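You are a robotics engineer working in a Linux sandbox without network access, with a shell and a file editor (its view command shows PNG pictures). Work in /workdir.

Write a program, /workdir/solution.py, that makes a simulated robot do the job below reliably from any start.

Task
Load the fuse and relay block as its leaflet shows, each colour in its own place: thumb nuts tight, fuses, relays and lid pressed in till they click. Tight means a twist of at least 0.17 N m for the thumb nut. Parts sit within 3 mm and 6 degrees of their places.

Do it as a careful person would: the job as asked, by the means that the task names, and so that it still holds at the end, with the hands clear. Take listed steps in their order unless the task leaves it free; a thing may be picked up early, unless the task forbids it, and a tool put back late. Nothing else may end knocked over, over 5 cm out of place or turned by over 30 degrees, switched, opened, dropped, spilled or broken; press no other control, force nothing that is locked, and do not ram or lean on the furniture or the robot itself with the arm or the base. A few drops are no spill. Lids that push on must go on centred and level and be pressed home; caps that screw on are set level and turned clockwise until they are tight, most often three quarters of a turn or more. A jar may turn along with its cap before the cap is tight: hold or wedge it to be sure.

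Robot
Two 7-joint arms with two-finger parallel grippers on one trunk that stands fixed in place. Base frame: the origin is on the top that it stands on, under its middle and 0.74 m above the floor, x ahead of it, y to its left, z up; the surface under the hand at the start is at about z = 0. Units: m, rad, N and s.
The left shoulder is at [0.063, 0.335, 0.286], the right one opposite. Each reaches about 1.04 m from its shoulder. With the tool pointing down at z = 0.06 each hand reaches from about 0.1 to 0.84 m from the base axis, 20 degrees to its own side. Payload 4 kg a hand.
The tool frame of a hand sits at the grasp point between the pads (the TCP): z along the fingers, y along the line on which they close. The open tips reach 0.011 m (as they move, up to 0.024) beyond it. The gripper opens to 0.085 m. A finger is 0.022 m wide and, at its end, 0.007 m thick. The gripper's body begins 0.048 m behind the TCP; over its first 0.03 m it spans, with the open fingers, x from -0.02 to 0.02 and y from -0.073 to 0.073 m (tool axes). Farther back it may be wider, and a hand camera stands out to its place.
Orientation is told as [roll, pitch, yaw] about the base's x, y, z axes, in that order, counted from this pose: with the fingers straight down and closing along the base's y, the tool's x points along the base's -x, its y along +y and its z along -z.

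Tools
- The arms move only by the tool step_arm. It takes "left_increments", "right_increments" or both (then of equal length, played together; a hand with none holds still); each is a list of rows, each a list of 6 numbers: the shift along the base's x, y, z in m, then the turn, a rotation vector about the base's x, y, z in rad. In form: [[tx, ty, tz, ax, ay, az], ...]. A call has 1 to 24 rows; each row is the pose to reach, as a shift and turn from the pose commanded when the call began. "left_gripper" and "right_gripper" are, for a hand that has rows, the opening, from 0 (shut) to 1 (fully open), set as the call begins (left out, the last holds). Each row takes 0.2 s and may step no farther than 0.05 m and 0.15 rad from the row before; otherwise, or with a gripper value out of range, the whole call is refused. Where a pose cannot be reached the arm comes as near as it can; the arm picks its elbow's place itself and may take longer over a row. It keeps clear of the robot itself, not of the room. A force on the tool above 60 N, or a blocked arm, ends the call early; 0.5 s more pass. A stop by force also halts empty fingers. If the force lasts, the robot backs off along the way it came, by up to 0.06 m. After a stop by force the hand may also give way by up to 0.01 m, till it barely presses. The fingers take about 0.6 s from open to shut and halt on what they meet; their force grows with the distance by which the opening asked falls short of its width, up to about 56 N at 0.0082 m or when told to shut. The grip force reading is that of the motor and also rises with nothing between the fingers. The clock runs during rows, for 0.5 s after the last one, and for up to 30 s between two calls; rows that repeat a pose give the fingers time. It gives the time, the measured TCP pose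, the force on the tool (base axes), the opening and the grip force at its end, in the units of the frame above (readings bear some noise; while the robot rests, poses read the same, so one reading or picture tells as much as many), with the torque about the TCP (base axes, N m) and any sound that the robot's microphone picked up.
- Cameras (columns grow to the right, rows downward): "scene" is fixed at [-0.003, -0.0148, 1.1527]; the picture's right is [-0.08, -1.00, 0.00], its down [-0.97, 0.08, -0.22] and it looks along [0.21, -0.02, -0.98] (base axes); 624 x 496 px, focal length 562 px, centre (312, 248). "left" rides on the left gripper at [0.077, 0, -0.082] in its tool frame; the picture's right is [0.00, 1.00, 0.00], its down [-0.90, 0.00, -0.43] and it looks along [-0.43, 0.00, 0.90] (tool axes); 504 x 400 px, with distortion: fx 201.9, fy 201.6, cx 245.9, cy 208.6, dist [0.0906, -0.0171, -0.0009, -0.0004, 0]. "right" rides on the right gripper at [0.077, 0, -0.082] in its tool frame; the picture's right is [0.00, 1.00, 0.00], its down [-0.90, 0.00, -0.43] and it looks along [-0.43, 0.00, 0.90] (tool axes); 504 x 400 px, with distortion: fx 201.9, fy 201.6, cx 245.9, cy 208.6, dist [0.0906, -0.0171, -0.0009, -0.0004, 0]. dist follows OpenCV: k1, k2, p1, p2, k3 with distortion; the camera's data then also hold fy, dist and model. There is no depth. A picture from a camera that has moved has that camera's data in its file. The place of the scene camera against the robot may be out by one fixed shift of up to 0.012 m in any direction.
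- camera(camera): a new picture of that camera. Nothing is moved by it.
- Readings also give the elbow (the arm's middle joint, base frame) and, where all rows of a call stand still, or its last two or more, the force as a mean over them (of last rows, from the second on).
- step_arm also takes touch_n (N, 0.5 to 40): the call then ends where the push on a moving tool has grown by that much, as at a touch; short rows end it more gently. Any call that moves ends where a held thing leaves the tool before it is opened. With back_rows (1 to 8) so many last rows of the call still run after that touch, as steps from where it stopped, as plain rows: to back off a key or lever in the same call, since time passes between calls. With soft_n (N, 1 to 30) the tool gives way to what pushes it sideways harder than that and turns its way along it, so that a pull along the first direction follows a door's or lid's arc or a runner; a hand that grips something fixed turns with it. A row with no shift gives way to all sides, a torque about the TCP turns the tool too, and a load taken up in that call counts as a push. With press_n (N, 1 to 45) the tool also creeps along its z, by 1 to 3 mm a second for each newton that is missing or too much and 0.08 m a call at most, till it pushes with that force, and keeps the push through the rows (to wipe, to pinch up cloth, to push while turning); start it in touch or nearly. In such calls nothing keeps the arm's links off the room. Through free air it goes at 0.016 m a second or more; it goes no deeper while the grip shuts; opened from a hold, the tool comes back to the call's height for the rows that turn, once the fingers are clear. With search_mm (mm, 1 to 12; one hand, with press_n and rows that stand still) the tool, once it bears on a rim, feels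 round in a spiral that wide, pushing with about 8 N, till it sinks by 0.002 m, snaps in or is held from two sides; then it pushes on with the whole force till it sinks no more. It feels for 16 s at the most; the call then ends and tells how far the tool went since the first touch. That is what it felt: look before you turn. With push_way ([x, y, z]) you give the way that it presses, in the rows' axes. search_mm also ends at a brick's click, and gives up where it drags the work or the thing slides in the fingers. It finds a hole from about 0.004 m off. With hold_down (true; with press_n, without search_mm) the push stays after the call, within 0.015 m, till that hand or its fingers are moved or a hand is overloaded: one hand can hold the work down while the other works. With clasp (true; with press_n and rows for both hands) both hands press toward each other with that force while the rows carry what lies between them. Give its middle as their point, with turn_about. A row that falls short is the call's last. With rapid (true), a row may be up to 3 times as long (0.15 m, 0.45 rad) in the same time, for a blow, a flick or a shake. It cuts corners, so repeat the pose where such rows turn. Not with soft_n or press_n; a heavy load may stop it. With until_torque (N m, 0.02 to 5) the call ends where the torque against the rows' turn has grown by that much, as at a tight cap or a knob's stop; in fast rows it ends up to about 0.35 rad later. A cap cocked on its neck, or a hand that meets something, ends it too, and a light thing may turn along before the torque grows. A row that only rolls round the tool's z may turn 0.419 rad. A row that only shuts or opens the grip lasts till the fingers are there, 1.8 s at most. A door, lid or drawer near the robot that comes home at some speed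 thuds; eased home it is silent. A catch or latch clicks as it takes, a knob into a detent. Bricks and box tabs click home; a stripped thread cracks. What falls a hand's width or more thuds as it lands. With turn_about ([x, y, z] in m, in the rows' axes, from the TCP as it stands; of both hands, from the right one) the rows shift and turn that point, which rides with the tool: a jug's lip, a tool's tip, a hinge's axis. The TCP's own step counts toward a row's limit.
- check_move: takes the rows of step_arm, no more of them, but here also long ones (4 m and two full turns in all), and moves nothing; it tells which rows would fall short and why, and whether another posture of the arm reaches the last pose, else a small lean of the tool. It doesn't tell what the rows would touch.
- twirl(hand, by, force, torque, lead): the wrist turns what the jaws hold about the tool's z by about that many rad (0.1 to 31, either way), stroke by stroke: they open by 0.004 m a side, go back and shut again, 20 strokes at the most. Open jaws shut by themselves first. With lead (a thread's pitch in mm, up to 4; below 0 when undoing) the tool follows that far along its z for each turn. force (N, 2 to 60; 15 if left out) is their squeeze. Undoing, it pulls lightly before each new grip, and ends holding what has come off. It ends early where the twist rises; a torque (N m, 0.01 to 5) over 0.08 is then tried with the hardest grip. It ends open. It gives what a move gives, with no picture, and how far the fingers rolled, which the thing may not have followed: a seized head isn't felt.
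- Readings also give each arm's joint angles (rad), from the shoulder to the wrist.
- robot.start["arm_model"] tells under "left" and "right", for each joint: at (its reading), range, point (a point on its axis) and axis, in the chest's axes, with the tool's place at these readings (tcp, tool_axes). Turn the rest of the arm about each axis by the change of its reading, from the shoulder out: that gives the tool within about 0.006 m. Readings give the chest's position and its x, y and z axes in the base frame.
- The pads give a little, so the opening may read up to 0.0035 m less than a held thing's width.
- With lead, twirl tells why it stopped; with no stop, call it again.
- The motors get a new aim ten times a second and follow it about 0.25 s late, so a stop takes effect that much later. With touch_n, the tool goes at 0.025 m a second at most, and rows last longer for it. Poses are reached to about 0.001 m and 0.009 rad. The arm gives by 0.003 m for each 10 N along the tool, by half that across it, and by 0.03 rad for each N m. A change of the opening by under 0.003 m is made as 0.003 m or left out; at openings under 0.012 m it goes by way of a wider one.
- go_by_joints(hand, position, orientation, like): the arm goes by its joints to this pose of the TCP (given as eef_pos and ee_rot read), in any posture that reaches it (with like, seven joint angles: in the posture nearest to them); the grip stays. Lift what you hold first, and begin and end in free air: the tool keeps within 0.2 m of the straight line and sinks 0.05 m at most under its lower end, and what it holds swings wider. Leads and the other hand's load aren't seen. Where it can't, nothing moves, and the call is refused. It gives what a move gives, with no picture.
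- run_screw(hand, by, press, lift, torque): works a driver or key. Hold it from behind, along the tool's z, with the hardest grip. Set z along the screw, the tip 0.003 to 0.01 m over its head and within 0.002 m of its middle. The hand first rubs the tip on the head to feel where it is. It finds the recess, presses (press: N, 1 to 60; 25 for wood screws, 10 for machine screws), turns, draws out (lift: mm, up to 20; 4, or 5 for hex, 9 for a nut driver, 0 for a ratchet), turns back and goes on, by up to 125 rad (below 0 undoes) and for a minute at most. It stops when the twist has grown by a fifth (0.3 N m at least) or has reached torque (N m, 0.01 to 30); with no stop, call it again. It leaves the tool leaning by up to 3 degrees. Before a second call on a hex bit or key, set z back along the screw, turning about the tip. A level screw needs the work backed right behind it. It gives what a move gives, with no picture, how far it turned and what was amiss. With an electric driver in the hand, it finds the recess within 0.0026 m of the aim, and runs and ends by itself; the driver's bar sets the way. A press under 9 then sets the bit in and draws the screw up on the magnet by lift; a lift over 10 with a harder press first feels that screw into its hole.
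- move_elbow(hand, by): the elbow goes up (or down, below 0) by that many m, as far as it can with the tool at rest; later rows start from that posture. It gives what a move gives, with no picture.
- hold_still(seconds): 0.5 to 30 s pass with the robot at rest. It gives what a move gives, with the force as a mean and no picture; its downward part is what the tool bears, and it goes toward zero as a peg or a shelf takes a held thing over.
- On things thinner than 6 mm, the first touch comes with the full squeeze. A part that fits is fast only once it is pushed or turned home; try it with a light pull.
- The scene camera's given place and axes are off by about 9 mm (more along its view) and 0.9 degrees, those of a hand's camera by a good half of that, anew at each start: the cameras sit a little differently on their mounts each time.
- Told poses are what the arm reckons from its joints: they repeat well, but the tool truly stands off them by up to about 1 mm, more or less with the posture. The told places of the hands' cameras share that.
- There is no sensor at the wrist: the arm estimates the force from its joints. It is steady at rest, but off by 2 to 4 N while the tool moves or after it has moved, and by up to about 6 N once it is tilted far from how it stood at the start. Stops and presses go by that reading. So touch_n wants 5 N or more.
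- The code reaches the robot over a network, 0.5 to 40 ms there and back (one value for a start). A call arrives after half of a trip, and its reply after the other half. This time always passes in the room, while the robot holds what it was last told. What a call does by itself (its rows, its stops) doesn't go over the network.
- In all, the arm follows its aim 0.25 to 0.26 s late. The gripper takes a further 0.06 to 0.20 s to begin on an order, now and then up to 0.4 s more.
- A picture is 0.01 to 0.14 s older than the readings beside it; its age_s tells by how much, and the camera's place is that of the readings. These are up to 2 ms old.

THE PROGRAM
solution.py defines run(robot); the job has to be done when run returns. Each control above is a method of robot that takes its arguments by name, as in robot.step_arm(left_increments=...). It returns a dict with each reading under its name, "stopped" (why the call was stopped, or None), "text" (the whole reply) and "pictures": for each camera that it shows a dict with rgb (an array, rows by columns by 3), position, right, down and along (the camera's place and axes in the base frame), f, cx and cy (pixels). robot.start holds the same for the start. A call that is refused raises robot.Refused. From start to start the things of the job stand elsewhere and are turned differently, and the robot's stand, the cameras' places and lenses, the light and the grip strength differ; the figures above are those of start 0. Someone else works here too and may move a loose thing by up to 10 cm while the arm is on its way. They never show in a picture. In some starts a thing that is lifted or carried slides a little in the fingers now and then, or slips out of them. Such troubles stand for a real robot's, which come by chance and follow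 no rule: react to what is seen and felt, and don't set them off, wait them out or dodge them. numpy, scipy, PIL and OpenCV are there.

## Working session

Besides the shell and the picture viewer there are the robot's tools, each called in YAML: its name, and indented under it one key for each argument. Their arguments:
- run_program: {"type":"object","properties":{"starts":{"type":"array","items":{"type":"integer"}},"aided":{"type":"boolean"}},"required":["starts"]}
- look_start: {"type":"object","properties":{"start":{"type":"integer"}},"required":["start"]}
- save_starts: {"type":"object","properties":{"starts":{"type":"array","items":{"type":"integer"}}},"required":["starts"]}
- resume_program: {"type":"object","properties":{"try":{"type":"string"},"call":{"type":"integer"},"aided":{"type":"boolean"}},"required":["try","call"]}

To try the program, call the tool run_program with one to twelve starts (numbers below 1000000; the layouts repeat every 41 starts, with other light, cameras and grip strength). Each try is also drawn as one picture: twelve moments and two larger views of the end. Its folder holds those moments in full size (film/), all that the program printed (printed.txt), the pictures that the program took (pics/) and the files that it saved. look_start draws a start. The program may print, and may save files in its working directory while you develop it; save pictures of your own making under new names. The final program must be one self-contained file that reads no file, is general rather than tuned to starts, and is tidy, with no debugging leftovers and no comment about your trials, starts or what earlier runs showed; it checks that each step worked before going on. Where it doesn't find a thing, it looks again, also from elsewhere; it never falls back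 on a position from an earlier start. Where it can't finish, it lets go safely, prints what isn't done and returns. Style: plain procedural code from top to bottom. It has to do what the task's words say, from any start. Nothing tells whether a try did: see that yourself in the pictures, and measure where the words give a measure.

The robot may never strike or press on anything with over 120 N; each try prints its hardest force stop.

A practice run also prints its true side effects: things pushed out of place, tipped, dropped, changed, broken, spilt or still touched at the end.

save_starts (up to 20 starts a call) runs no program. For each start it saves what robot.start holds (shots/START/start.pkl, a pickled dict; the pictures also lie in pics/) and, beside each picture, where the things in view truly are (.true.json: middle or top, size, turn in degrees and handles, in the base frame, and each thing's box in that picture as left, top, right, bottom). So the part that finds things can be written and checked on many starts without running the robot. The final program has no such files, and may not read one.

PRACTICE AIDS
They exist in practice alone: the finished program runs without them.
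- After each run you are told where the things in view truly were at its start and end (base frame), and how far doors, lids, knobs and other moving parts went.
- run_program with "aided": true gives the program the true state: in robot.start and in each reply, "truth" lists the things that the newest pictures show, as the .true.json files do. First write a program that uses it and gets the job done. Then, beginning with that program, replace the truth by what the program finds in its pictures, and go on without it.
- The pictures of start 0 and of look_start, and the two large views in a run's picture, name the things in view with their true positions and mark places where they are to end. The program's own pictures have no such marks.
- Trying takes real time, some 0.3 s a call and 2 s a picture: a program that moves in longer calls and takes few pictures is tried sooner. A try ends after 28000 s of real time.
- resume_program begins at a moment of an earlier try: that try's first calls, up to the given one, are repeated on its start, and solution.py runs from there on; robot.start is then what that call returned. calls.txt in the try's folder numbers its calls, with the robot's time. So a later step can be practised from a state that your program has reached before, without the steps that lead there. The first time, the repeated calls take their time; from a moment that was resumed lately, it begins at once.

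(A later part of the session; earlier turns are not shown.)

```bash
cd /workdir && cat src/00_head.py src/10_geometry.py src/20_clearance.py src/30_motion.py
```

```text
"""Loads the fuse and relay block as its leaflet shows.

Both hand cameras are calibrated on the block, the top is surveyed and the leaflet is read.
Then main fuse, thumb nuts, fuses, relays and lid are fitted in the leaflet's order.
A pose is a pair (position, rotation matrix) in the base frame; units are m, rad and N.
"""
import functools
import itertools

import cv2
import numpy as np
from scipy.linalg import block_diag
from scipy.optimize import least_squares, linear_sum_assignment
from scipy.spatial.transform import Rotation

HANDS = ("left", "right")
OTHER = {"left": "right", "right": "left"}
X, Y, Z = np.eye(3)

# The robot.
TOOL_DOWN = np.diag([-1.0, 1.0, -1.0])
UPPER_ARM, FOREARM, WRIST_TO_TCP = 0.421, 0.314, 0.309
FULL_OPENING = 0.085
CAMERA_IN_TOOL = np.array([0.077, 0.0, -0.082])
CAMERA_AXES = np.array([[0, -0.903, -0.43], [1, 0, 0], [0, -0.43, 0.903]])
POST = [(np.array([-0.017, 0, 0.095]), np.eye(3), np.array([0.095, 0.03, 0.018])),
        (np.zeros(3), np.eye(3), np.array([0.036, 0.036, 0.3]))]

# The block, in its own frame: origin on the top under its middle, x toward the studs.
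DECK_Z, POCKET_RIM_Z, PLINTH_Z = 0.0445, 0.0428, 0.052
DECK_HALF = (0.077, 0.117)
FUSE_POCKETS = [(x, y) for x in (-0.005, -0.051) for y in (0.101, 0.073, 0.045, 0.017)]
RELAY_POCKETS = [(x, y) for x in (0.049, 0.0, -0.049) for y in (-0.0397, -0.0897)]
POCKETS = ([(x, y, 0.015, 0.0049) for x, y in FUSE_POCKETS]
           + [(x, y, 0.0115, 0.0145) for x, y in RELAY_POCKETS])
STUDS = [(0.0524, 0.077), (0.0524, 0.026)]

FUSE_COLOURS, RELAY_COLOURS = ["red", "yellow", "green", "blue"], ["black", "purple", "teal"]

# The leaflet's stand.
LEAFLET_WIDTH, LEAFLET_LENGTH, LEAFLET_SLOPE = 0.42, 0.305, np.radians(60)

# Things in their own frames, upright and centred, in mm: layers of one colour (None: the thing's own),
# each made of prisms (middle, half size, number of sides).
SHAPES = {
    "fuse": [(None, [((0, 0, 6.2), (4.5, 14.5, 10.8), 4)]),
             ("steel", [((0, y, -10.8), (0.5, 4, 6.2), 4) for y in (-8, 8)])],
    "relay": [(None, [((0, 0, 6), (11, 14, 13), 4)]),
              ("brass", [((x, y, -13), (0.5, 3.2, 6), 4) for x in (-5.5, 5.5) for y in (-8, 8)])],
    "thumb nut": [(None, [((0, 0, 7), (12.5, 12.5, 5.5), 12)]), ("brass", [((0, 0, -5.5), (8, 8, 7), 8)])],
    "main fuse": [(None, [((0, 0, 0), (14.5, 9.5, 7), 4)]),
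                  ("copper", [((x, 0, -6), (9.7, 8.5, 1), 4) for x in (-24.2, 24.2)])],
    "lid": [(None, [((0, 0, -10), (121, 81, 26), 4)]), ("dark", [((0, 0, 26), (7, 35, 10), 4)])],
    "rack": [(None, [((0, 0, 0), (55, 90, 9), 4)])],
    "leaflet": [(None, [((0, 0, 0), (152, 210, 2), 4)])],
}
PLUGS, PIN_LENGTH = ("fuse", "relay"), 0.012

QUARTER = np.array([[0, -1.0, 0], [1, 0, 0], [0, 0, 1]])
ON_ITS_FACE = np.array([[0, 0, -1.0], [0, 1, 0], [1, 0, 0]])
ON_ITS_EDGE = np.array([[1, 0, 0], [0, 0, -1.0], [0, 1, 0]])
UPRIGHT, UPSIDE_DOWN = np.eye(3), np.diag([1.0, -1, -1])
ROLLING = Rotation.from_euler("x", 108, degrees=True).as_matrix()

# The ways in which each kind of thing can lie, the usual one first.
SIDES = {"fuse": np.array([ON_ITS_FACE, ON_ITS_EDGE, UPSIDE_DOWN]),
         "relay": np.array([ON_ITS_FACE, ON_ITS_EDGE, UPSIDE_DOWN, UPRIGHT]),
         "thumb nut": np.array([UPRIGHT, UPSIDE_DOWN, ROLLING.T, ON_ITS_EDGE]),
         "main fuse": np.array([UPRIGHT, UPSIDE_DOWN, ON_ITS_EDGE]),
         "lid": np.array([UPRIGHT]), "rack": np.array([UPRIGHT])}

# The faces by which each kind can be held, in mm: a frame whose y is the closing line, the faces' middle
# in the thing's frame, and their half size in that frame.
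ROUND = [Rotation.from_euler("z", angle, degrees=True).as_matrix() for angle in range(0, 180, 30)]
GRIP_FACES = {
    "fuse": [(UPRIGHT, (0, 0, 6.2), (4.5, 14.5, 10.8)), (QUARTER, (0, 0, 6.2), (14.5, 4.5, 10.8)),
             (ON_ITS_EDGE, (0, 0, 0), (3, 17, 12))],
    "relay": [(UPRIGHT, (0, 0, 6), (11, 14, 13)), (QUARTER, (0, 0, 6), (14, 11, 13)), (ON_ITS_EDGE, (0, 0, 0), (6, 19, 9))],
    "thumb nut": [(way, (0, 0, 7), (6, 12.3, 5.5)) for way in ROUND] + [(ON_ITS_EDGE, (0, 0, 0), (6, 12.5, 6))],
    "main fuse": [(UPRIGHT, (0, 0, 0), (12, 9.5, 7)), (ON_ITS_EDGE, (0, 0, 0), (12, 7, 9.5))],
    "lid": [(QUARTER, (0, 0, 26), (12, 7, 10))],
}
GRIP_DEPTH = {"thumb nut": -0.001, "main fuse": -0.004, "lid": 0.019}

# Per kind, the heights of its middle: where the fingers let go of it in the block, and when it is home.
LET_GO_Z = {"fuse": 0.046, "relay": 0.051, "thumb nut": 0.0735, "main fuse": 0.059, "lid": 0.0735}
ENTRY = {"fuse": 0.0155, "relay": 0.0125, "thumb nut": 0.002, "main fuse": 0.0105, "lid": 0.007}
HOME_Z = {"fuse": 0.042, "relay": 0.046, "thumb nut": 0.0665, "main fuse": 0.059, "lid": 0.0723}

# Colours: hue and its spread in degrees, and the saturation that counts as full.
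HUES = {"red": (2, 9, 0.6), "orange": (22, 5, 0.7), "wood": (33, 7, 0.3), "yellow": (50, 8, 0.7),
        "green": (129, 16, 0.48), "teal": (180, 16, 0.55), "blue": (222, 16, 0.55), "purple": (271, 18, 0.35)}

HOVER = 0.04
POOR_GRIP = -3.5
NUT_TORQUE, NUT_PITCH_MM = 0.25, 1.25
SEARCH_HEIGHTS = {"rack": (0.018,), "lid": (0.05,)}

RANDOM = np.random.default_rng(1)

now = {}        # the newest readings
shoulder = {}   # per hand, where its shoulder is
mount = {}      # per hand, how its camera sits off its told place: shift and turn
white = {}      # per camera, the gains that make the block's deck neutral
block = {}      # per hand, the block's pose as that hand finds it
fixtures = {}   # by name, the boxes of things that are in the way
parts = []      # the job's things
undone = []     # the steps that are still to do
setbacks = []   # hands and tool poses that have failed for the thing being fitted
held = {}       # per hand, the part in it, its pose in the tool frame and the width held
# ---------------------------------------------------------------- geometry

def turn(vector):
    return Rotation.from_rotvec(vector).as_matrix()


def turn_of(matrix):
    return Rotation.from_matrix(matrix).as_rotvec()


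def length(vector):
    return np.linalg.norm(vector, axis=-1)


def unit(vector):
    return vector / np.maximum(length(vector), 1e-12)[..., None]


def wrap(angle):
    return (angle + np.pi) % (2 * np.pi) - np.pi


def about_z(angle):
    return turn(np.multiply.outer(angle, Z))


def chain(a, b):
    """The pose b, given in the frame a. Either may be an array of poses."""
    return a[0] + np.einsum("...ij,...j->...i", a[1], b[0]), a[1] @ b[1]


def invert(pose):
    back = np.swapaxes(pose[1], -1, -2)
    return -np.einsum("...ij,...j->...i", back, pose[0]), back


def place(pose, points):
    return pose[0][..., None, :] + points @ np.swapaxes(pose[1], -1, -2)


def shifted(pose, shift):
    return pose[0] + shift, pose[1]


def pick_out(poses, index):
    return poses[0][index], poses[1][index]


def gap_between(a, b):
    return length(a[0] - b[0]), length(turn_of(a[1] @ np.swapaxes(b[1], -1, -2)))


def corners(half):
    return np.array(list(itertools.product((-1, 1), repeat=3))) * half


def box(pose, middle, half):
    return pose[0] + pose[1] @ np.array(middle, float), pose[1], np.array(half, float)


def box_distance(points, a_box):
    beyond = np.abs((points - a_box[0]) @ a_box[1]) - a_box[2]
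    return length(np.maximum(beyond, 0)) + np.minimum(beyond.max(-1), 0)


def rod_distance(points, rod):
    start, end, radius = rod
    along = np.clip((points - start) @ (end - start) / ((end - start) @ (end - start)), 0, 1)
    return length(points - start - along[..., None] * (end - start)) - radius


def crosses(start, end, a_box):
    """Whether the lines from start to end pass through the box."""
    a, b = (start - a_box[0]) @ a_box[1], (end - a_box[0]) @ a_box[1]
    way = np.where(b == a, 1e-12, b - a)
    enter, leave = (-np.sign(way) * a_box[2] - a) / way, (np.sign(way) * a_box[2] - a) / way
    return np.maximum(enter.max(-1), 0) < np.minimum(leave.min(-1), 1)


def combinations(*lists):
    return [grid.ravel() for grid in np.meshgrid(*lists)]
# ---------------------------------------------------------------- reach and clearance

def tool_pose(hand):
    rotation = Rotation.from_euler("xyz", now[hand + "_ee_rot"]).as_matrix() @ TOOL_DOWN
    return np.array(now[hand + "_eef_pos"], float), rotation


def opening(hand):
    return now[hand + "_gripper_width"]


def tip_reach(width):
    """How far the fingertips stand beyond the TCP: they swing forward as they shut."""
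    return np.sqrt(0.0575 ** 2 - (width / 2 - 0.0057) ** 2) - 0.033


@functools.cache
def hand_balls(width):
    """The hand as balls (x, y, z, radius) in the tool frame; the radii hold a margin."""
    tip, balls = tip_reach(width), []
    for side in (-1, 1):
        for back in np.linspace(0, 0.036, 7):
            for out in (0, 0.0075 + back / 7):
                balls += [(x, side * (width / 2 + out), tip - back, 0)
                          for x in np.linspace(-0.011, 0.011, 4)]
        joints = np.array([(width / 2 + 0.007, tip - 0.046), (width / 2 + 0.024, tip - 0.053),
                           (0.054 + width / 7, -0.075), (0.035, -0.085)])
        for start, end, count in zip(joints, joints[1:], (2, 4, 2)):
            for y, z in np.linspace(start, end, count, endpoint=False):
                balls += [(x, side * y, z, 0.010) for x in (-0.0115, 0.0115)]
    balls += [(0, y, -0.071, 0.024) for y in (-0.02, 0, 0.02)]
    balls += [(0, 0, z, 0.045) for z in np.arange(-0.115, -0.28, -0.03)]
    balls += [(-0.046, y, z, 0.017) for y in (-0.009, 0.009) for z in (-0.094, -0.113)]
    balls += [(0.081, 0, -0.098, 0.025), (0.055, 0, -0.118, 0.015), (0, 0, -WRIST_TO_TCP, 0.07)]
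    balls += [(0.056, y, -0.158, 0.028) for y in (-0.026, 0, 0.026)]
    return np.array(balls)


def robot_rods(hand):
    """What of the robot a hand has to keep off: the arms' feet, the post and, if the hand is named, the other arm."""
    rods = [(shoulder[h] * [1, 1, 0], shoulder[h] * [1, 1, 0.5], 0.053) for h in HANDS]
    rods += [(shoulder[h] * [1, 1, 0.6], shoulder[h], 0.068) for h in HANDS]
    rods += [(-0.05 * Z, 0.025 * Z, 0.052), (0.1 * Z, np.array([-0.15, 0, 0.72]), 0.03)]
    if hand:
        tcp, rotation = tool_pose(OTHER[hand])
        elbow, wrist = np.array(now[OTHER[hand] + "_elbow"]), tcp - WRIST_TO_TCP * rotation[:, 2]
        rods += [(shoulder[OTHER[hand]], elbow, 0.08), (elbow, wrist, 0.08), (wrist, tcp, 0.11)]
    return rods


def clearance(hand, poses, balls, boxes, floor=0.0):
    """For each tool pose, the least distance of the balls from top, boxes and robot, good up to 0.03 m."""
    points = place(poses, balls[..., :3])
    radii = np.broadcast_to(balls[..., 3], points.shape[:2])
    least = points[..., 2] - floor - radii
    low, high = points.min(0) - radii[:1].T - 0.031, points.max(0) + radii[:1].T + 0.031
    for shape, distance in [(a_box, box_distance) for a_box in boxes + POST] + [(rod, rod_distance) for rod in robot_rods(hand)]:
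        ends = place(shape, corners(shape[2])) if distance is box_distance else np.add.outer(
            [-shape[2], shape[2]], np.array(shape[:2])).reshape(4, 3)
        near = ((ends.max(0) > low) & (ends.min(0) < high)).all(1)
        if near.any():
            least[:, near] = np.minimum(least[:, near], distance(points[:, near], shape) - radii[:, near])
    return least.min(-1)


def obstacles(without=None):
    return ([a_box for group in fixtures.values() for a_box in group]
            + [a_box for part in parts if part["pose"] and part is not without for a_box in part_boxes(part)])


def arm_terms(hand, poses):
    """Tool poses as the arm has them: the wrist's bearing, distance and height from the
    arm's foot, the tool's lean (two numbers) and its twist, 0 with the camera outward."""
    wrist = poses[0] - WRIST_TO_TCP * poses[1][..., 2] - shoulder[hand] * [1, 1, 0]
    bearing = np.arctan2(wrist[..., 1], wrist[..., 0])
    rotation = about_z(-bearing) @ poses[1]
    axis = np.cross(-Z, rotation[..., 2])
    lean = unit(axis) * np.arctan2(length(axis), -rotation[..., 2, 2])[..., None]
    upright = turn(-lean) @ rotation
    twist = np.arctan2(upright[..., 1, 0], upright[..., 0, 0])
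    return np.stack([bearing, length(wrist[..., :2]), wrist[..., 2], lean[..., 0], lean[..., 1], twist], -1)


def poses_of_terms(hand, terms):
    lean = turn(np.concatenate([terms[..., 3:5], 0 * terms[..., :1]], -1))
    rotation = about_z(terms[..., 0]) @ lean @ about_z(terms[..., 5] + np.pi) @ TOOL_DOWN
    wrist = np.stack([terms[..., 1] * np.cos(terms[..., 0]), terms[..., 1] * np.sin(terms[..., 0]),
                      terms[..., 2]], -1) + shoulder[hand] * [1, 1, 0]
    return wrist + WRIST_TO_TCP * rotation[..., 2], rotation


def strain(hand, poses):
    """How awkward each pose is for the arm: 0 is easy, and infinite is out of reach."""
    terms = arm_terms(hand, poses)
    bearing, out, rise = terms[..., 0], terms[..., 1], terms[..., 2] - shoulder[hand][2]
    span = np.hypot(out, rise)
    inner = np.arccos(np.clip((FOREARM ** 2 + span ** 2 - UPPER_ARM ** 2) / (2 * FOREARM * span), -1, 1))
    slope = np.arctan2(rise, out) - inner
    forearm = np.stack([np.cos(slope) * np.cos(bearing), np.cos(slope) * np.sin(bearing), np.sin(slope)], -1)
    bend = np.arccos(np.clip((forearm * poses[1][..., 2]).sum(-1), -1, 1))
    upper = np.arctan2(out - FOREARM * np.cos(slope), rise - FOREARM * np.sin(slope))
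    cost = (np.maximum(0.29 - out, 0) * 20 + np.maximum(span - 0.66, 0) * 15 + np.maximum(bend - 1.65, 0) * 3
            + np.maximum(0.25 - bend, 0) * 2 + np.maximum(np.abs(terms[..., 5]) - 2.5, 0)
            + np.maximum(np.abs(bearing) - 1.3, 0) * 2 + np.maximum(0.2 - upper, 0) * 2)
    for name, (position, rotation) in setbacks:
        alike = (length(poses[0] - position) < 0.02) & ((poses[1] * rotation).sum((-1, -2)) > 2.9)
        cost = cost + 1.2 * (name == hand) * alike
    inward = bearing * (-1 if hand == "left" else 1)
    behind_post = (inward > 1.45) & (out * np.sin(inward) > 0.17)
    return np.where((out > 0.254) & (span < 0.718) & (bend < 1.97) & (np.abs(bearing) < 2.2) & ~behind_post,
                    cost, np.inf)
# ---------------------------------------------------------------- motion

def note(reply):
    sound = reply["text"].partition("heard:")[2].partition("\n")[0]
    now.update(reply, snapped=now.get("snapped") or "snap" in sound or "click" in sound)
    return reply


def rows_for(start, poses):
    """Poses as rows: shifts and turns from the start, the turns running on past half a circle."""
    turns, last = turn_of(poses[1] @ start[1].T), np.zeros(3)
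    for k, vector in enumerate(turns):
        turns[k] = last = min((vector + n * 2 * np.pi * unit(vector) for n in (-1, 0, 1)),
                              key=lambda option: length(option - last))
    return np.hstack([poses[0] - start[0], turns])


def straight(start, end, count=None):
    shift, angle = gap_between(start, end)
    count = count or int(max(shift / 0.008, angle / 0.03)) + 1
    share = np.arange(1, count + 1)[:, None] / count
    return start[0] + share * (end[0] - start[0]), turn(share * turn_of(end[1] @ start[1].T)) @ start[1]


def joined(*paths):
    return np.concatenate([path[0] for path in paths]), np.concatenate([path[1] for path in paths])


def step(robot, hand, rows, width=None, **options):
    options[hand + "_increments"] = np.asarray(rows, float).tolist()
    if width is not None:
        options[hand + "_gripper"] = float(np.clip(width / FULL_OPENING, 0, 1))
    return note(robot.step_arm(**options))


def follow(robot, hand, path, width=None, pace=0.045, **options):
    """Plays a finely divided path in as few rows as the pace allows. Tells why it stopped, if it did."""
    while len(path[0]):
        fine = rows_for(tool_pose(hand), path)
        rows, last, k = [], np.zeros(6), 0
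        while k < len(fine) and len(rows) < 24 and length(last[3:]) < 2.6:
            excess = np.maximum(length(fine[k:, :3] - last[:3]) / pace, length(fine[k:, 3:] - last[3:]) / 0.145)
            if excess[0] > 1:
                last = last + (fine[k] - last) / (excess[0] + 0.01)
            else:
                k += int(np.argmax(excess > 1)) or len(excess)
                last = fine[k - 1]
            rows.append(last)
        reply = step(robot, hand, rows, width, **options)
        if reply["stopped"]:
            return reply["stopped"]
        path = pick_out(path, slice(k, None))
    return None


def go_straight(robot, hand, pose, width=None, pace=0.045, **options):
    start = tool_pose(hand)
    shift, angle = gap_between(start, pose)
    count = int(max(shift / pace, angle / 0.145) * 1.02) + 1
    return follow(robot, hand, straight(start, pose, count), width, pace, **options)


def set_fingers(robot, hand, width, rows=1):
    return step(robot, hand, np.zeros((rows, 6)), width)


def carried_balls(hand, width):
    balls = hand_balls(width)
    if hand in held:
        outline = place(held[hand]["pose"], part_outline(held[hand]["part"]["kind"]))
        balls = np.vstack([balls, np.pad(outline, ((0, 0), (0, 1)))])
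    return balls


def detours():
    """Ways round things, the plainest first: the margin to keep, a height, a bulge outward, and sidesteps at both ends."""
    plain = sorted(itertools.product((0, 0.09, 0.13, 0.18, 0.25, 0.33, 0.4), (0, 0.08, -0.08, 0.18)),
                   key=lambda option: option[0] + 2 * abs(option[1]))
    for height, bulge in plain:
        yield 0.022, height, bulge, np.zeros((2, 3))
    for margin in np.geomspace(0.022, 0.006, 120):
        yield margin, *plain[RANDOM.integers(len(plain))], RANDOM.normal(0, 0.035, (2, 3)) * [1, 1, 0]


def routes(hand, goal, width):
    """Yields clear paths to the goal, each with its pace: up, round the arm's own foot, and down."""
    start, balls, boxes = tool_pose(hand), carried_balls(hand, width), obstacles()
    joints = now[hand + "_joint angles"]
    wound = (joints[4] + joints[6]) * (-1 if hand == "left" else 1)
    both = np.array([start[0], goal[0]]), np.array([start[1], goal[1]])
    ends, easy = clearance(hand, both, balls, boxes), np.isfinite(strain(hand, both)).all()
    first, last = arm_terms(hand, both)
    twist = wound + wrap(first[5] - wound)
    twists = [t for t in last[5] + np.array([-2 * np.pi, 0, 2 * np.pi]) if abs(t) < 4.0]

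    def clear_paths(end_twist):
        for margin, height, bulge, sidesteps in detours():
            up, over = (shifted(pose, side + max(height - pose[0][2], 0) * Z) for pose, side in zip((start, goal), sidesteps))
            a, b = arm_terms(hand, up), arm_terms(hand, over)
            a[5], b[5] = twist + wrap(a[5] - twist), end_twist + wrap(b[5] - end_twist)
            share = np.linspace(0, 1, int(np.abs((b - a) * [40, 80, 80, 30, 30, 25]).max() + 200 * abs(bulge)) + 2)[1:]
            terms = a + share[:, None] * (b - a)
            terms[:, 1] = np.maximum(terms[:, 1] + bulge * np.sin(np.pi * share), min(a[1], b[1], 0.26))
            path = joined(straight(start, up), poses_of_terms(hand, terms), straight(over, goal))
            if easy and margin > 0.012 and not np.isfinite(strain(hand, path)).all():
                continue
            reach = np.abs(path[0] - start[0]).sum(1), np.abs(path[0] - goal[0]).sum(1)
            wanted = np.minimum(margin, np.minimum(ends[0] + 0.1 * reach[0], ends[1] + 0.1 * reach[1]) - 0.002)
            if (clearance(hand, path, balls, boxes) > wanted).all():
                yield path, 2 * margin

    ways = [clear_paths(t) for t in sorted(twists, key=lambda t: abs(t - twist) + 6 * max(abs(t) - 2.9, 0))]
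    for way in ways * 3:
        yield from itertools.islice(way, 1)


def arm_can_follow(robot, hand, path):
    rows = rows_for(tool_pose(hand), path)
    keep = np.unique(np.linspace(len(rows) - 1, 0, 24, endpoint=False).round().astype(int))
    try:
        reply = robot.check_move(**{hand + "_increments": rows[keep].tolist()})
    except robot.Refused:
        return False
    return not any("fall short" in name for name in reply)


def find_route(robot, hand, goal, width, then=None):
    """A route to the goal that the arm can follow, and go on from to the pose 'then'."""
    for path, pace in routes(hand, goal, width):
        if arm_can_follow(robot, hand, joined(path, straight(goal, then)) if then else path):
            return path, pace
    return None


def rest_pose(hand):
    return poses_of_terms(hand, np.array([0.8 if hand == "left" else -0.8, 0.41, 0.64, 0, 0, 0]))


def unwind(robot, hand):
    """Lifts the hand, and sets the arm straight by its joints: elbow up, camera outward."""
    terms = arm_terms(hand, tool_pose(hand))
    terms[:5] = np.clip(terms[0], -1.2, 1.2), 0.41, 0.66, 0, 0
    for path, pace in routes(hand, poses_of_terms(hand, terms), opening(hand)):
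        follow(robot, hand, path, pace=pace)
        break
    if tool_pose(hand)[0][2] < 0.2:
        go_straight(robot, hand, shifted(tool_pose(hand), 0.15 * Z))
    terms[5] = 0
    position, rotation = poses_of_terms(hand, terms)
    like = [terms[0] * (-1 if hand == "left" else 1), 0.25, 0, 1.4, 0, 1.5, 0]
    try:
        note(robot.go_by_joints(hand=hand, position=position.tolist(), like=like,
                                orientation=Rotation.from_matrix(rotation @ TOOL_DOWN).as_euler("xyz").tolist()))
    except robot.Refused:
        note(robot.move_elbow(hand=hand, by=0.3))


def contorted(hand):
    joints = np.abs(now[hand + "_joint angles"])
    return joints[2] > 0.9 or joints[4] > 1.3


def travel(robot, hand, goal, width=None, then=None):
    """Takes the hand to the goal through free air. Tells whether it got there."""
    wide = opening(hand) if width is None else max(width, opening(hand))
    route = find_route(robot, hand, goal, wide, then)
    if route is None and contorted(hand):
        unwind(robot, hand)
        route = find_route(robot, hand, goal, wide, then)
    if route and not follow(robot, hand, route[0], width, route[1]):
        shift, angle = gap_between(tool_pose(hand), goal)
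        if shift > 0.003 or angle > 0.03:
            go_straight(robot, hand, goal)
            shift, angle = gap_between(tool_pose(hand), goal)
        if shift < 0.004 and angle < 0.04:
            return True
    setbacks.append((hand, then or goal))
    return False


def reach_out(robot, hand, goal, width=None, then=None):
    """Travels with one hand, once the other is out of the way."""
    park(robot, OTHER[hand])
    return travel(robot, hand, goal, width, then)


def park(robot, hand):
    if gap_between(tool_pose(hand), rest_pose(hand))[0] > 0.01:
        if not travel(robot, hand, rest_pose(hand)) or contorted(hand):
            unwind(robot, hand)
            travel(robot, hand, rest_pose(hand))
```

```bash
cd /workdir && cat src/40_camera.py src/45_block.py src/50_shapes.py
```

```text
# ---------------------------------------------------------------- cameras

def view_of(name, picture):
    """A picture with all that is needed to use it later."""
    left, _, right = np.linalg.svd(np.array([picture["right"], picture["down"], picture["along"]]).T)
    view = {"name": name, "rgb": np.asarray(picture["rgb"], np.uint8),
            "told": (np.array(picture["position"], float), left @ right),
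            "focal": np.array([picture["f"], picture.get("fy", picture["f"])]),
            "centre": np.array([picture["cx"], picture["cy"]]),
            "dist": np.array(picture.get("dist", np.zeros(5)), float)}
    if name in HANDS:
        view.update(tool=tool_pose(name), opening=opening(name))
    return view


def snap(robot, name):
    return view_of(name, robot.camera(camera=name)["pictures"][name])


def eye(view, correction=None):
    """The camera's true pose."""
    correction = mount.get(view["name"], np.zeros(6)) if correction is None else correction
    return chain(view["told"], (correction[:3], turn(correction[3:])))


def project(view, points, pose=None):
    pose = pose or eye(view)
    local = (points - pose[0]) @ pose[1]
    flat = local[..., :2] / np.maximum(local[..., 2:], 0.005)
    k1, k2, p1, p2, k3 = view["dist"]
    x, y = np.clip(flat[..., 0], -2, 2), np.clip(flat[..., 1], -2, 2)
    r2 = np.minimum(x * x + y * y, 3.0)
    bent = flat * (1 + r2 * (k1 + r2 * (k2 + r2 * k3)))[..., None]
    bent += np.stack([2 * p1 * x * y + p2 * (r2 + 2 * x * x), p1 * (r2 + 2 * y * y) + 2 * p2 * x * y], -1)
    return bent * view["focal"] + view["centre"]


def sight_lines(view, pixels):
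    flat = (np.asarray(pixels, float) - view["centre"]) / view["focal"]
    flat = cv2.undistortPoints(flat.reshape(-1, 1, 2), np.eye(3), view["dist"]).reshape(flat.shape)
    return np.concatenate([flat, np.ones_like(flat[..., :1])], -1) @ eye(view)[1].T


def at_height(view, pixels, height):
    lines, origin = sight_lines(view, pixels), eye(view)[0]
    return origin + lines * ((height - origin[2]) / np.minimum(lines[..., 2], -1e-3))[..., None]


def sample(image, pixels, how=cv2.INTER_LINEAR):
    """The image at these pixels, 0 outside it."""
    grid = np.clip(pixels, -9, 9999).astype(np.float32).reshape(-1, pixels.shape[-2], 2)
    pieces = [cv2.remap(image, grid[k:k + 30000], None, how) for k in range(0, len(grid), 30000)]
    return np.concatenate(pieces).reshape(pixels.shape[:-1] + image.shape[2:])


def plane(pose, half_x, half_y, cell):
    """A grid of points on a pose's xy plane; rows run along its x, columns along its y."""
    xs, ys = (np.arange(-round(half / cell), round(half / cell) + 1) * cell for half in (half_x, half_y))
    return pose[0] + xs[:, None, None] * pose[1][:, 0] + ys[None, :, None] * pose[1][:, 1]


def paint(view, mask, points, value=1):
    """Fills the outline of these points in a mask."""
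    pixels = np.clip(project(view, points), -2000, 2000)
    cv2.fillConvexPoly(mask, cv2.convexHull((pixels * 16).astype(np.int32)), value, shift=4)


def unhidden(view):
    """The pixels that the camera's own hand leaves free."""
    if "free" not in view:
        view["free"] = np.ones(view["rgb"].shape[:2], np.uint8)
        if view["name"] in HANDS:
            half, tip = view["opening"] / 2, tip_reach(view["opening"])
            pad = [(x, half + out, tip - back) for x in (-0.0112, 0.0112)
                   for out, back in ((0, 0), (0.008, 0), (0, 0.04), (0.014, 0.04))]
            link = [(x, y, z) for x in (-0.02, 0.02) for y, z in
                    ((half, tip - 0.04), (half + 0.032, tip - 0.044), (0.075, -0.06), (0.004 + half / 4, -0.06))]
            palm = [(x, y, z) for x in (-0.02, 0.014) for y in (-0.035, 0.035) for z in (-0.05, -0.07)]
            for piece, side in itertools.product((pad, link, palm), (-1, 1)):
                paint(view, view["free"], place(view["tool"], np.array(piece) * [1, side, 1]), 0)
    return view["free"]


def looking_at(target, distance, bearing, elevation, spin=0.0, above_middle=0.3):
    """Tool poses from which the hand's camera sees the target clear of the fingers. The camera stands
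    off the target toward the bearing, upright unless it is spun about its line of sight."""
    slant = np.arcsin(0.43) - above_middle
    line = np.array([-np.sin(slant), 0, np.cos(slant)])
    rotation = (about_z(np.asarray(bearing) + np.pi)
                @ turn(np.multiply.outer(np.asarray(elevation) - np.pi / 2 + slant, Y))
                @ TOOL_DOWN @ turn(np.multiply.outer(spin, line)))
    reach = np.einsum("...ij,...j->...i", rotation, CAMERA_IN_TOOL + np.multiply.outer(distance, line))
    return target - reach, rotation


def sight_blockers(without=None, kinds=("lid", "rack")):
    feet = [(shoulder[hand] * [1, 1, 0], np.eye(3), np.array([0.048, 0.048, 0.35])) for hand in HANDS]
    large = [a_box for part in parts if part["kind"] in kinds and part["pose"]
             and part is not without for a_box in part_boxes(part)]
    return feet + POST + large + [a_box for group in fixtures.values() for a_box in group]


def sight_quality(poses, points):
    """How well a hand's camera sees each point from each tool pose: 1 from straight above at 0.2 m."""
    position, rotation = chain(poses, (CAMERA_IN_TOOL, CAMERA_AXES))
    local = (points - position[:, None]) @ rotation
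    across, down = np.abs(local[..., 0]) / np.abs(local[..., 2]), local[..., 1] / np.abs(local[..., 2])
    seen = (local[..., 2] > 0) & (down > -0.78) & (((across < 0.95) & (down < 0.08)) | ((across < 0.2) & (down < 0.45)))
    for a_box in sight_blockers():
        seen &= ~crosses(position[:, None], points, a_box)
    return seen * 0.2 * (position[:, None, 2] - points[:, 2]) / length(local) ** 2


def free_for_looking(hand, poses):
    usable = strain(hand, poses) < 1.0
    if usable.any():
        usable[usable] = clearance(hand, pick_out(poses, usable), hand_balls(FULL_OPENING), obstacles()) > 0.02
    return pick_out(poses, usable)


def survey(robot, middle, half, enough):
    """Pictures of the top within a rectangle, from places chosen to show all of it, most of it twice."""
    points = plane((middle * [1, 1, 0] + 0.01 * Z, np.eye(3)), *half, 0.03).reshape(-1, 3)
    x, y, bearing, elevation, spin = combinations(
        *(middle[k] + np.linspace(-1, 1, 4 + 3 * k) * max(half[k] - 0.05, 0.05) for k in (0, 1)),
        np.radians(np.arange(0, 360, 45)), np.radians([65, 85]), [0, np.pi])
    candidates = looking_at(np.stack([x, y, 0 * x], 1), 0.33, bearing + RANDOM.uniform(-0.4, 0.4), elevation, spin)
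    poses = {hand: free_for_looking(hand, candidates) for hand in HANDS}
    quality = {hand: np.minimum(sight_quality(poses[hand], points), 0.45) for hand in HANDS}
    wanted, chosen, views = np.ones(len(points)), {hand: [] for hand in HANDS}, []
    for _ in range(16):
        gains = {hand: quality[hand] @ wanted / (1 + strain(hand, poses[hand])) for hand in HANDS if len(quality[hand])}
        hand = max(gains, key=lambda name: gains[name].max())
        if gains[hand].max() < enough * len(points):
            break
        chosen[hand].append(int(gains[hand].argmax()))
        wanted *= 1 - 1.7 * quality[hand][chosen[hand][-1]]
        quality[hand][gap_between(poses[hand], pick_out(poses[hand], chosen[hand][-1]))[0] < 0.08] = 0
    for hand in HANDS:
        for k in sorted(chosen[hand], key=lambda k: arm_terms(hand, poses[hand])[k, 0]):
            if travel(robot, hand, pick_out(poses[hand], k), FULL_OPENING):
                views.append(snap(robot, hand))
        park(robot, hand)
    return views
# ---------------------------------------------------------------- the block, and calibration on it

def flat_pose(x, y, yaw):
    return np.array([x, y, 0.0]), about_z(yaw)


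def deck_drawing(cell, yaw):
    """The block from above, light with dark pockets, and the mask of its deck."""
    points = plane(flat_pose(0, 0, -yaw), 0.142, 0.142, cell / 2)
    x, y = points[..., 0], points[..., 1]
    drawing = np.ones(x.shape, np.float32)
    for px, py, half_x, half_y in POCKETS + [(*np.mean(STUDS, 0), 0.0125, 0.038)]:
        drawing[(abs(x - px) < half_x) & (abs(y - py) < half_y)] = 0
    deck = (abs(x) < DECK_HALF[0]) & (abs(y) < DECK_HALF[1])
    return cv2.blur(drawing, (3, 3))[::2, ::2], deck[::2, ::2].astype(np.float32)


def match_deck(view, pose, reach, cell, yaws):
    """Where the deck fits best within reach of the pose: (fit, position, yaw from the pose's)."""
    points = plane(shifted(pose, POCKET_RIM_Z * Z), reach[0] + 0.142, reach[1] + 0.142, cell)
    pixels = project(view, points)
    seen = sample(unhidden(view).astype(np.float32), pixels)
    light = sample(view["rgb"].min(2).astype(np.float32), pixels)
    light = (light - cv2.blur(light * seen, (25, 25)) / (cv2.blur(seen, (25, 25)) + 1e-3)) * seen
    best = (0, pose[0], 0)
    for yaw in yaws:
        drawing, deck = deck_drawing(cell, yaw)
        drawing = (drawing - cv2.blur(drawing * deck, (25, 25)) / (cv2.blur(deck, (25, 25)) + 1e-3)) * deck
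        energy = cv2.matchTemplate(light * light, deck, cv2.TM_CCORR) + 50 * deck.sum()
        fit = cv2.matchTemplate(light, drawing, cv2.TM_CCORR) / np.sqrt(energy * (drawing ** 2).sum())
        row, column = np.unravel_index(fit.argmax(), fit.shape)
        if fit.max() > best[0]:
            best = (fit.max(), points[row + len(deck) // 2, column + len(deck) // 2] * [1, 1, 0], yaw)
    return best


def find_block(views):
    found = [match_deck(view, flat_pose(0.35, 0, 0), (0.25, 0.45), 0.003, np.radians(np.arange(-180, 180, 6)))
             + (view["name"] in HANDS,) for view in views]
    fit, position, yaw, _ = max(found, key=lambda entry: entry[0] + 0.1 * entry[3])
    return (position, about_z(yaw)) if fit > 0.5 else None


def pocket_rims():
    """Points on the pockets' rims, and the ways that lead from them out onto the deck."""
    points, ways = [], []
    for x, y, half_x, half_y in POCKETS:
        for side in (-1, 1):
            for share in np.linspace(-0.7, 0.7, 2 if half_y < 0.01 else 5):
                points.append((x + side * half_x, y + share * half_y, POCKET_RIM_Z))
                ways.append(side * X)
            for share in np.linspace(-0.7, 0.7, 5):
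                points.append((x + share * half_x, y + side * half_y, POCKET_RIM_Z))
                ways.append(side * Y)
    return np.array(points), np.array(ways)


def find_edges(view, image, points, ways, reach):
    """Looks along each way for the steepest rise of the image near its point, which lies on a level edge.
    Gives the pixels found, the edges' normals and the image's values before and after the rise."""
    pixels = project(view, points)
    along = unit(project(view, points + 1e-4 * np.cross(ways, Z)) - pixels)
    normals = along[:, ::-1] * [1, -1]
    normals *= np.sign(((project(view, points + 1e-4 * ways) - pixels) * normals).sum(1))[:, None]
    steps = np.arange(-reach - 1.25, reach + 1.3, 0.25)
    values = sample(image, pixels[:, None] + steps[:, None] * normals[:, None], cv2.INTER_CUBIC)
    rise = values[:, 8:] - values[:, :-8]
    each, k = np.arange(len(points)), rise[:, 1:-1].argmax(1) + 1
    before, at, after = rise[each, k - 1], rise[each, k], rise[each, k + 1]
    fraction = np.clip((before - after) / np.minimum(2 * (before - 2 * at + after), -1e-6), -1, 1)
    found = pixels + (steps[k + 4] + fraction / 4)[:, None] * normals
    return found, normals, values[each, k], values[each, k + 8]


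def rim_measures(view, pose, reach):
    """The pockets' rims as the view shows them: (points in the block's frame, pixels, normals)."""
    points, ways = pocket_rims()
    world, outward = place(pose, points), ways @ pose[1].T
    pixels, normals, dark, light = find_edges(view, view["rgb"][..., 2].astype(np.float32), world, outward, reach)
    toward = unit(eye(view)[0] - world)
    free = sample(cv2.erode(unhidden(view), np.ones((9, 9)), borderValue=0), pixels, cv2.INTER_NEAREST)
    good = (dark < 0.75 * light) & (light - dark > 15) & (free > 0) & ((toward * outward).sum(1) < 0.75 * toward[:, 2])
    return points[good], pixels[good], normals[good]


def rim_misfit(view, measures, pose, camera=None):
    return ((project(view, place(pose, measures[0]), camera) - measures[1]) * measures[2]).sum(1)


def moved(pose, change):
    return pose[0] + change[..., :3], turn(change[..., 3:]) @ pose[1]


def measure_block(view, pose):
    """Locks on to the pockets in one view. Gives their measures, or None if they don't fit."""
    fit, position, yaw = match_deck(view, pose, (0.04, 0.04), 0.001, np.radians(np.arange(-4, 5, 2)))
    pose = position, about_z(yaw) @ pose[1]
    for reach in (4, 3, 2, 1.5):
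        measures = rim_measures(view, pose, reach)
        if fit < 0.35 or len(measures[0]) < 60:
            return None
        result = least_squares(lambda change: rim_misfit(view, measures, moved(pose, change)), np.zeros(6),
                               loss="soft_l1", f_scale=0.3, x_scale=1e-3)
        pose = moved(pose, result.x)
    return measures if np.median(np.abs(result.fun)) < 0.4 else None


def fit_mount(hand, sights, guess):
    """Finds the camera's mounting and the block's pose that explain all views of the pockets."""
    def misfit(x):
        return np.concatenate([rim_misfit(view, measures, flat_pose(*x[:3]), eye(view, x[3:]))
                               for view, measures in sights])

    start = np.r_[guess[0][:2], turn_of(guess[1])[2], np.zeros(6)]
    result = least_squares(misfit, start, loss="soft_l1", f_scale=0.3, x_scale=1e-3)
    block[hand], mount[hand] = flat_pose(*result.x[:3]), result.x[3:]
    bare = place(block[hand], np.array([(x, -0.008, DECK_Z) for x in np.linspace(-0.06, 0.06, 25)]))
    deck = np.median([np.median(sample(view["rgb"], project(view, bare)), 0) for view, _ in sights], 0)
    white[hand] = 150 / deck
    for view, _ in sights:
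        view.pop("free", None)
    return np.median(np.abs(result.fun)) < 0.6


def set_block_boxes(pose):
    fixtures["block"] = [box(pose, (0, 0, 0), (0.081, 0.121, 0.037)), box(pose, (0, 0, 0), (*DECK_HALF, DECK_Z)),
                         box(pose, (0, 0, 0), (0.012, 0.141, 0.007)),
                         box(pose, (*np.mean(STUDS, 0), 0), (0.0125, 0.038, PLINTH_Z)),
                         box(pose, (0, 0, 0), (0.004, 0.135, 0.01))]


def calibrate(robot, hand, guess):
    """Looks at the block from ways as different as can be reached, and fits the camera to it."""
    circle = np.radians(np.arange(0, 360, 30))
    bearings, spins = combinations(circle, circle)
    poses = looking_at(guess[0] + DECK_Z * Z, 0.21, bearings, np.radians(60), spins)
    usable = (strain(hand, poses) < 1.2) & (clearance(hand, poses, hand_balls(FULL_OPENING), obstacles()) > 0.03)
    chosen = []
    while usable.any() and len(chosen) < 14:
        apart = sum(-1 / (0.1 + length(turn_of(poses[1] @ poses[1][k].T))) ** 2
                    - 0.1 / (0.1 + length(poses[1][:, 2] - poses[1][k, 2])) ** 2 for k in chosen)
        chosen.append(int(np.argmax(np.where(usable, apart - 0.3 * strain(hand, poses), -np.inf))))
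        usable[chosen[-1]] = False
    twists, sights = arm_terms(hand, poses)[:, 5], []
    way = -np.sign(arm_terms(hand, tool_pose(hand))[5]) or 1
    for k in sorted(chosen[:8], key=lambda k: way * twists[k]) + chosen[8:]:
        if travel(robot, hand, pick_out(poses, k), FULL_OPENING):
            view = snap(robot, hand)
            measures = measure_block(view, guess)
            sights += [(view, measures)] if measures else []
        if len(sights) >= 8 and fit_mount(hand, sights, guess):
            return [view for view, _ in sights]
    return []
# ---------------------------------------------------------------- shapes and colours

def mesh(pieces):
    """Upright prisms as corners, edges, and the signs with which the edges run round the faces."""
    points, edges, faces = [], [], []
    for middle, half, sides in pieces:
        k = np.arange(sides)
        angles = (k + 0.5) * 2 * np.pi / sides
        ring = np.stack([np.cos(angles), np.sin(angles), 0 * k], 1) / (np.cos(np.pi / 4) if sides == 4 else 0.99)
        low, high = len(points) + k, len(points) + sides + k
        edges += [*zip(low, np.roll(low, -1)), *zip(high, np.roll(high, -1)), *zip(low, high)]
        points += [*((ring - Z) * half + middle), *((ring + Z) * half + middle)]
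        one = np.eye(sides)
        faces.append(np.block([[one, -one, np.roll(one, 1, 1) - one], [np.repeat(np.eye(3)[:2], sides, 1)]]))
    return np.array(points) / 1000, np.array(edges), block_diag(*faces)


def part_boxes(part):
    return [box(part["pose"], np.divide(middle, 1000), np.divide(half, 1000))
            for layer in SHAPES[part["kind"]] for middle, half, _ in layer[1]]


@functools.cache
def meshes(kind):
    return [mesh(pieces) for _, pieces in SHAPES[kind]]


@functools.cache
def part_outline(kind):
    """Points along the edges of a kind of thing."""
    return np.concatenate([np.linspace(points[a], points[b], int(length(points[a] - points[b]) / 0.02) + 1, False)
                           for points, edges, _ in meshes(kind) for a, b in edges])


def resting(kind, x, y, rotation, support=0.0):
    """The poses in which a thing, so turned, lies on a level support."""
    lowest = (part_outline(kind) @ rotation[..., 2, :, None])[..., 0].min(-1)
    return np.stack(np.broadcast_arrays(x, y, support - lowest), -1), rotation


def ramp(value, none, full):
    return np.clip((value - none) / (full - none), 0, 1)


def tints(rgb):
    """Hue in degrees, saturation and brightness."""
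    a, b = rgb[..., 0] - (rgb[..., 1] + rgb[..., 2]) / 2, (rgb[..., 1] - rgb[..., 2]) * 0.866
    light = (rgb[..., 0] + rgb[..., 1] + rgb[..., 2]) / 3
    return np.degrees(np.arctan2(b, a)), np.hypot(a, b) / (light + 0.05), light


def of_hue(colour, hue):
    middle, spread, _ = HUES[colour]
    return ramp(np.abs((hue - middle + 180) % 360 - 180), 2 * spread, spread)


def share_of(colour, rgb):
    """How far each pixel of an evenly lit picture has this colour, from 0 to 1."""
    hue, saturation, light = tints(rgb)
    green = rgb[..., 1] - (rgb[..., 0] + rgb[..., 2]) / 2
    if colour in HUES:
        return of_hue(colour, hue) * ramp(saturation * np.maximum(light, 1), 0.2 if colour == "green" else 0.1, HUES[colour][2])
    if colour == "mat":
        return ramp(np.abs(hue - 128), 55, 35) * ramp(green / (light + 0.05), 0.04, 0.08) * ramp(saturation, 0.4, 0.28)
    dull = ramp(saturation * np.minimum(light, 1), 0.25, 0.12)
    if colour == "black":
        return dull * ramp(green, 0.11, 0.02) * ramp(light, 1.7, 1.3)
    if colour == "dark":
        return ramp(light, 0.75, 0.5)
    if colour == "steel":
        return dull * ramp(green / (light + 0.05), 0.11, 0.03) * ramp(light, 0.5, 0.8)
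    if colour == "grey":
        return dull * ramp(green / (light + 0.05), 0.13, 0.075)
    warm = ramp(np.abs(hue - (45 if colour == "brass" else 25)), 40, 22) * ramp(saturation, 0.1, 0.4)
    wood = (colour == "brass") * ramp(np.abs(hue - 32), 11, 7) * ramp(np.abs(saturation - 0.42), 0.25, 0.17)
    return np.maximum(warm, ramp(light, 1.35, 1.7)) * (1 - wood)


def glare(rgb):
    """How far each pixel is bleached, so that it tells nothing of a colour."""
    _, saturation, light = tints(rgb)
    return ramp(light, 1.15, 1.35) * ramp(saturation, 0.35, 0.2)


def evenly_lit(view):
    """The picture with its colour cast and shadows taken out: the mat has a brightness of 1."""
    if "even" not in view:
        rgb = view["rgb"] * (white[view["name"]] / 117).astype(np.float32)
        small = cv2.resize(rgb, None, fx=0.25, fy=0.25, interpolation=cv2.INTER_AREA)
        mat = share_of("mat", small)
        light = ((cv2.GaussianBlur(small.mean(2) * mat, (0, 0), 7) + 0.0085)
                 / (cv2.GaussianBlur(mat, (0, 0), 7) + 0.01))
        view["even"] = rgb / cv2.resize(light, rgb.shape[1::-1])[..., None]
    return view["even"]
```

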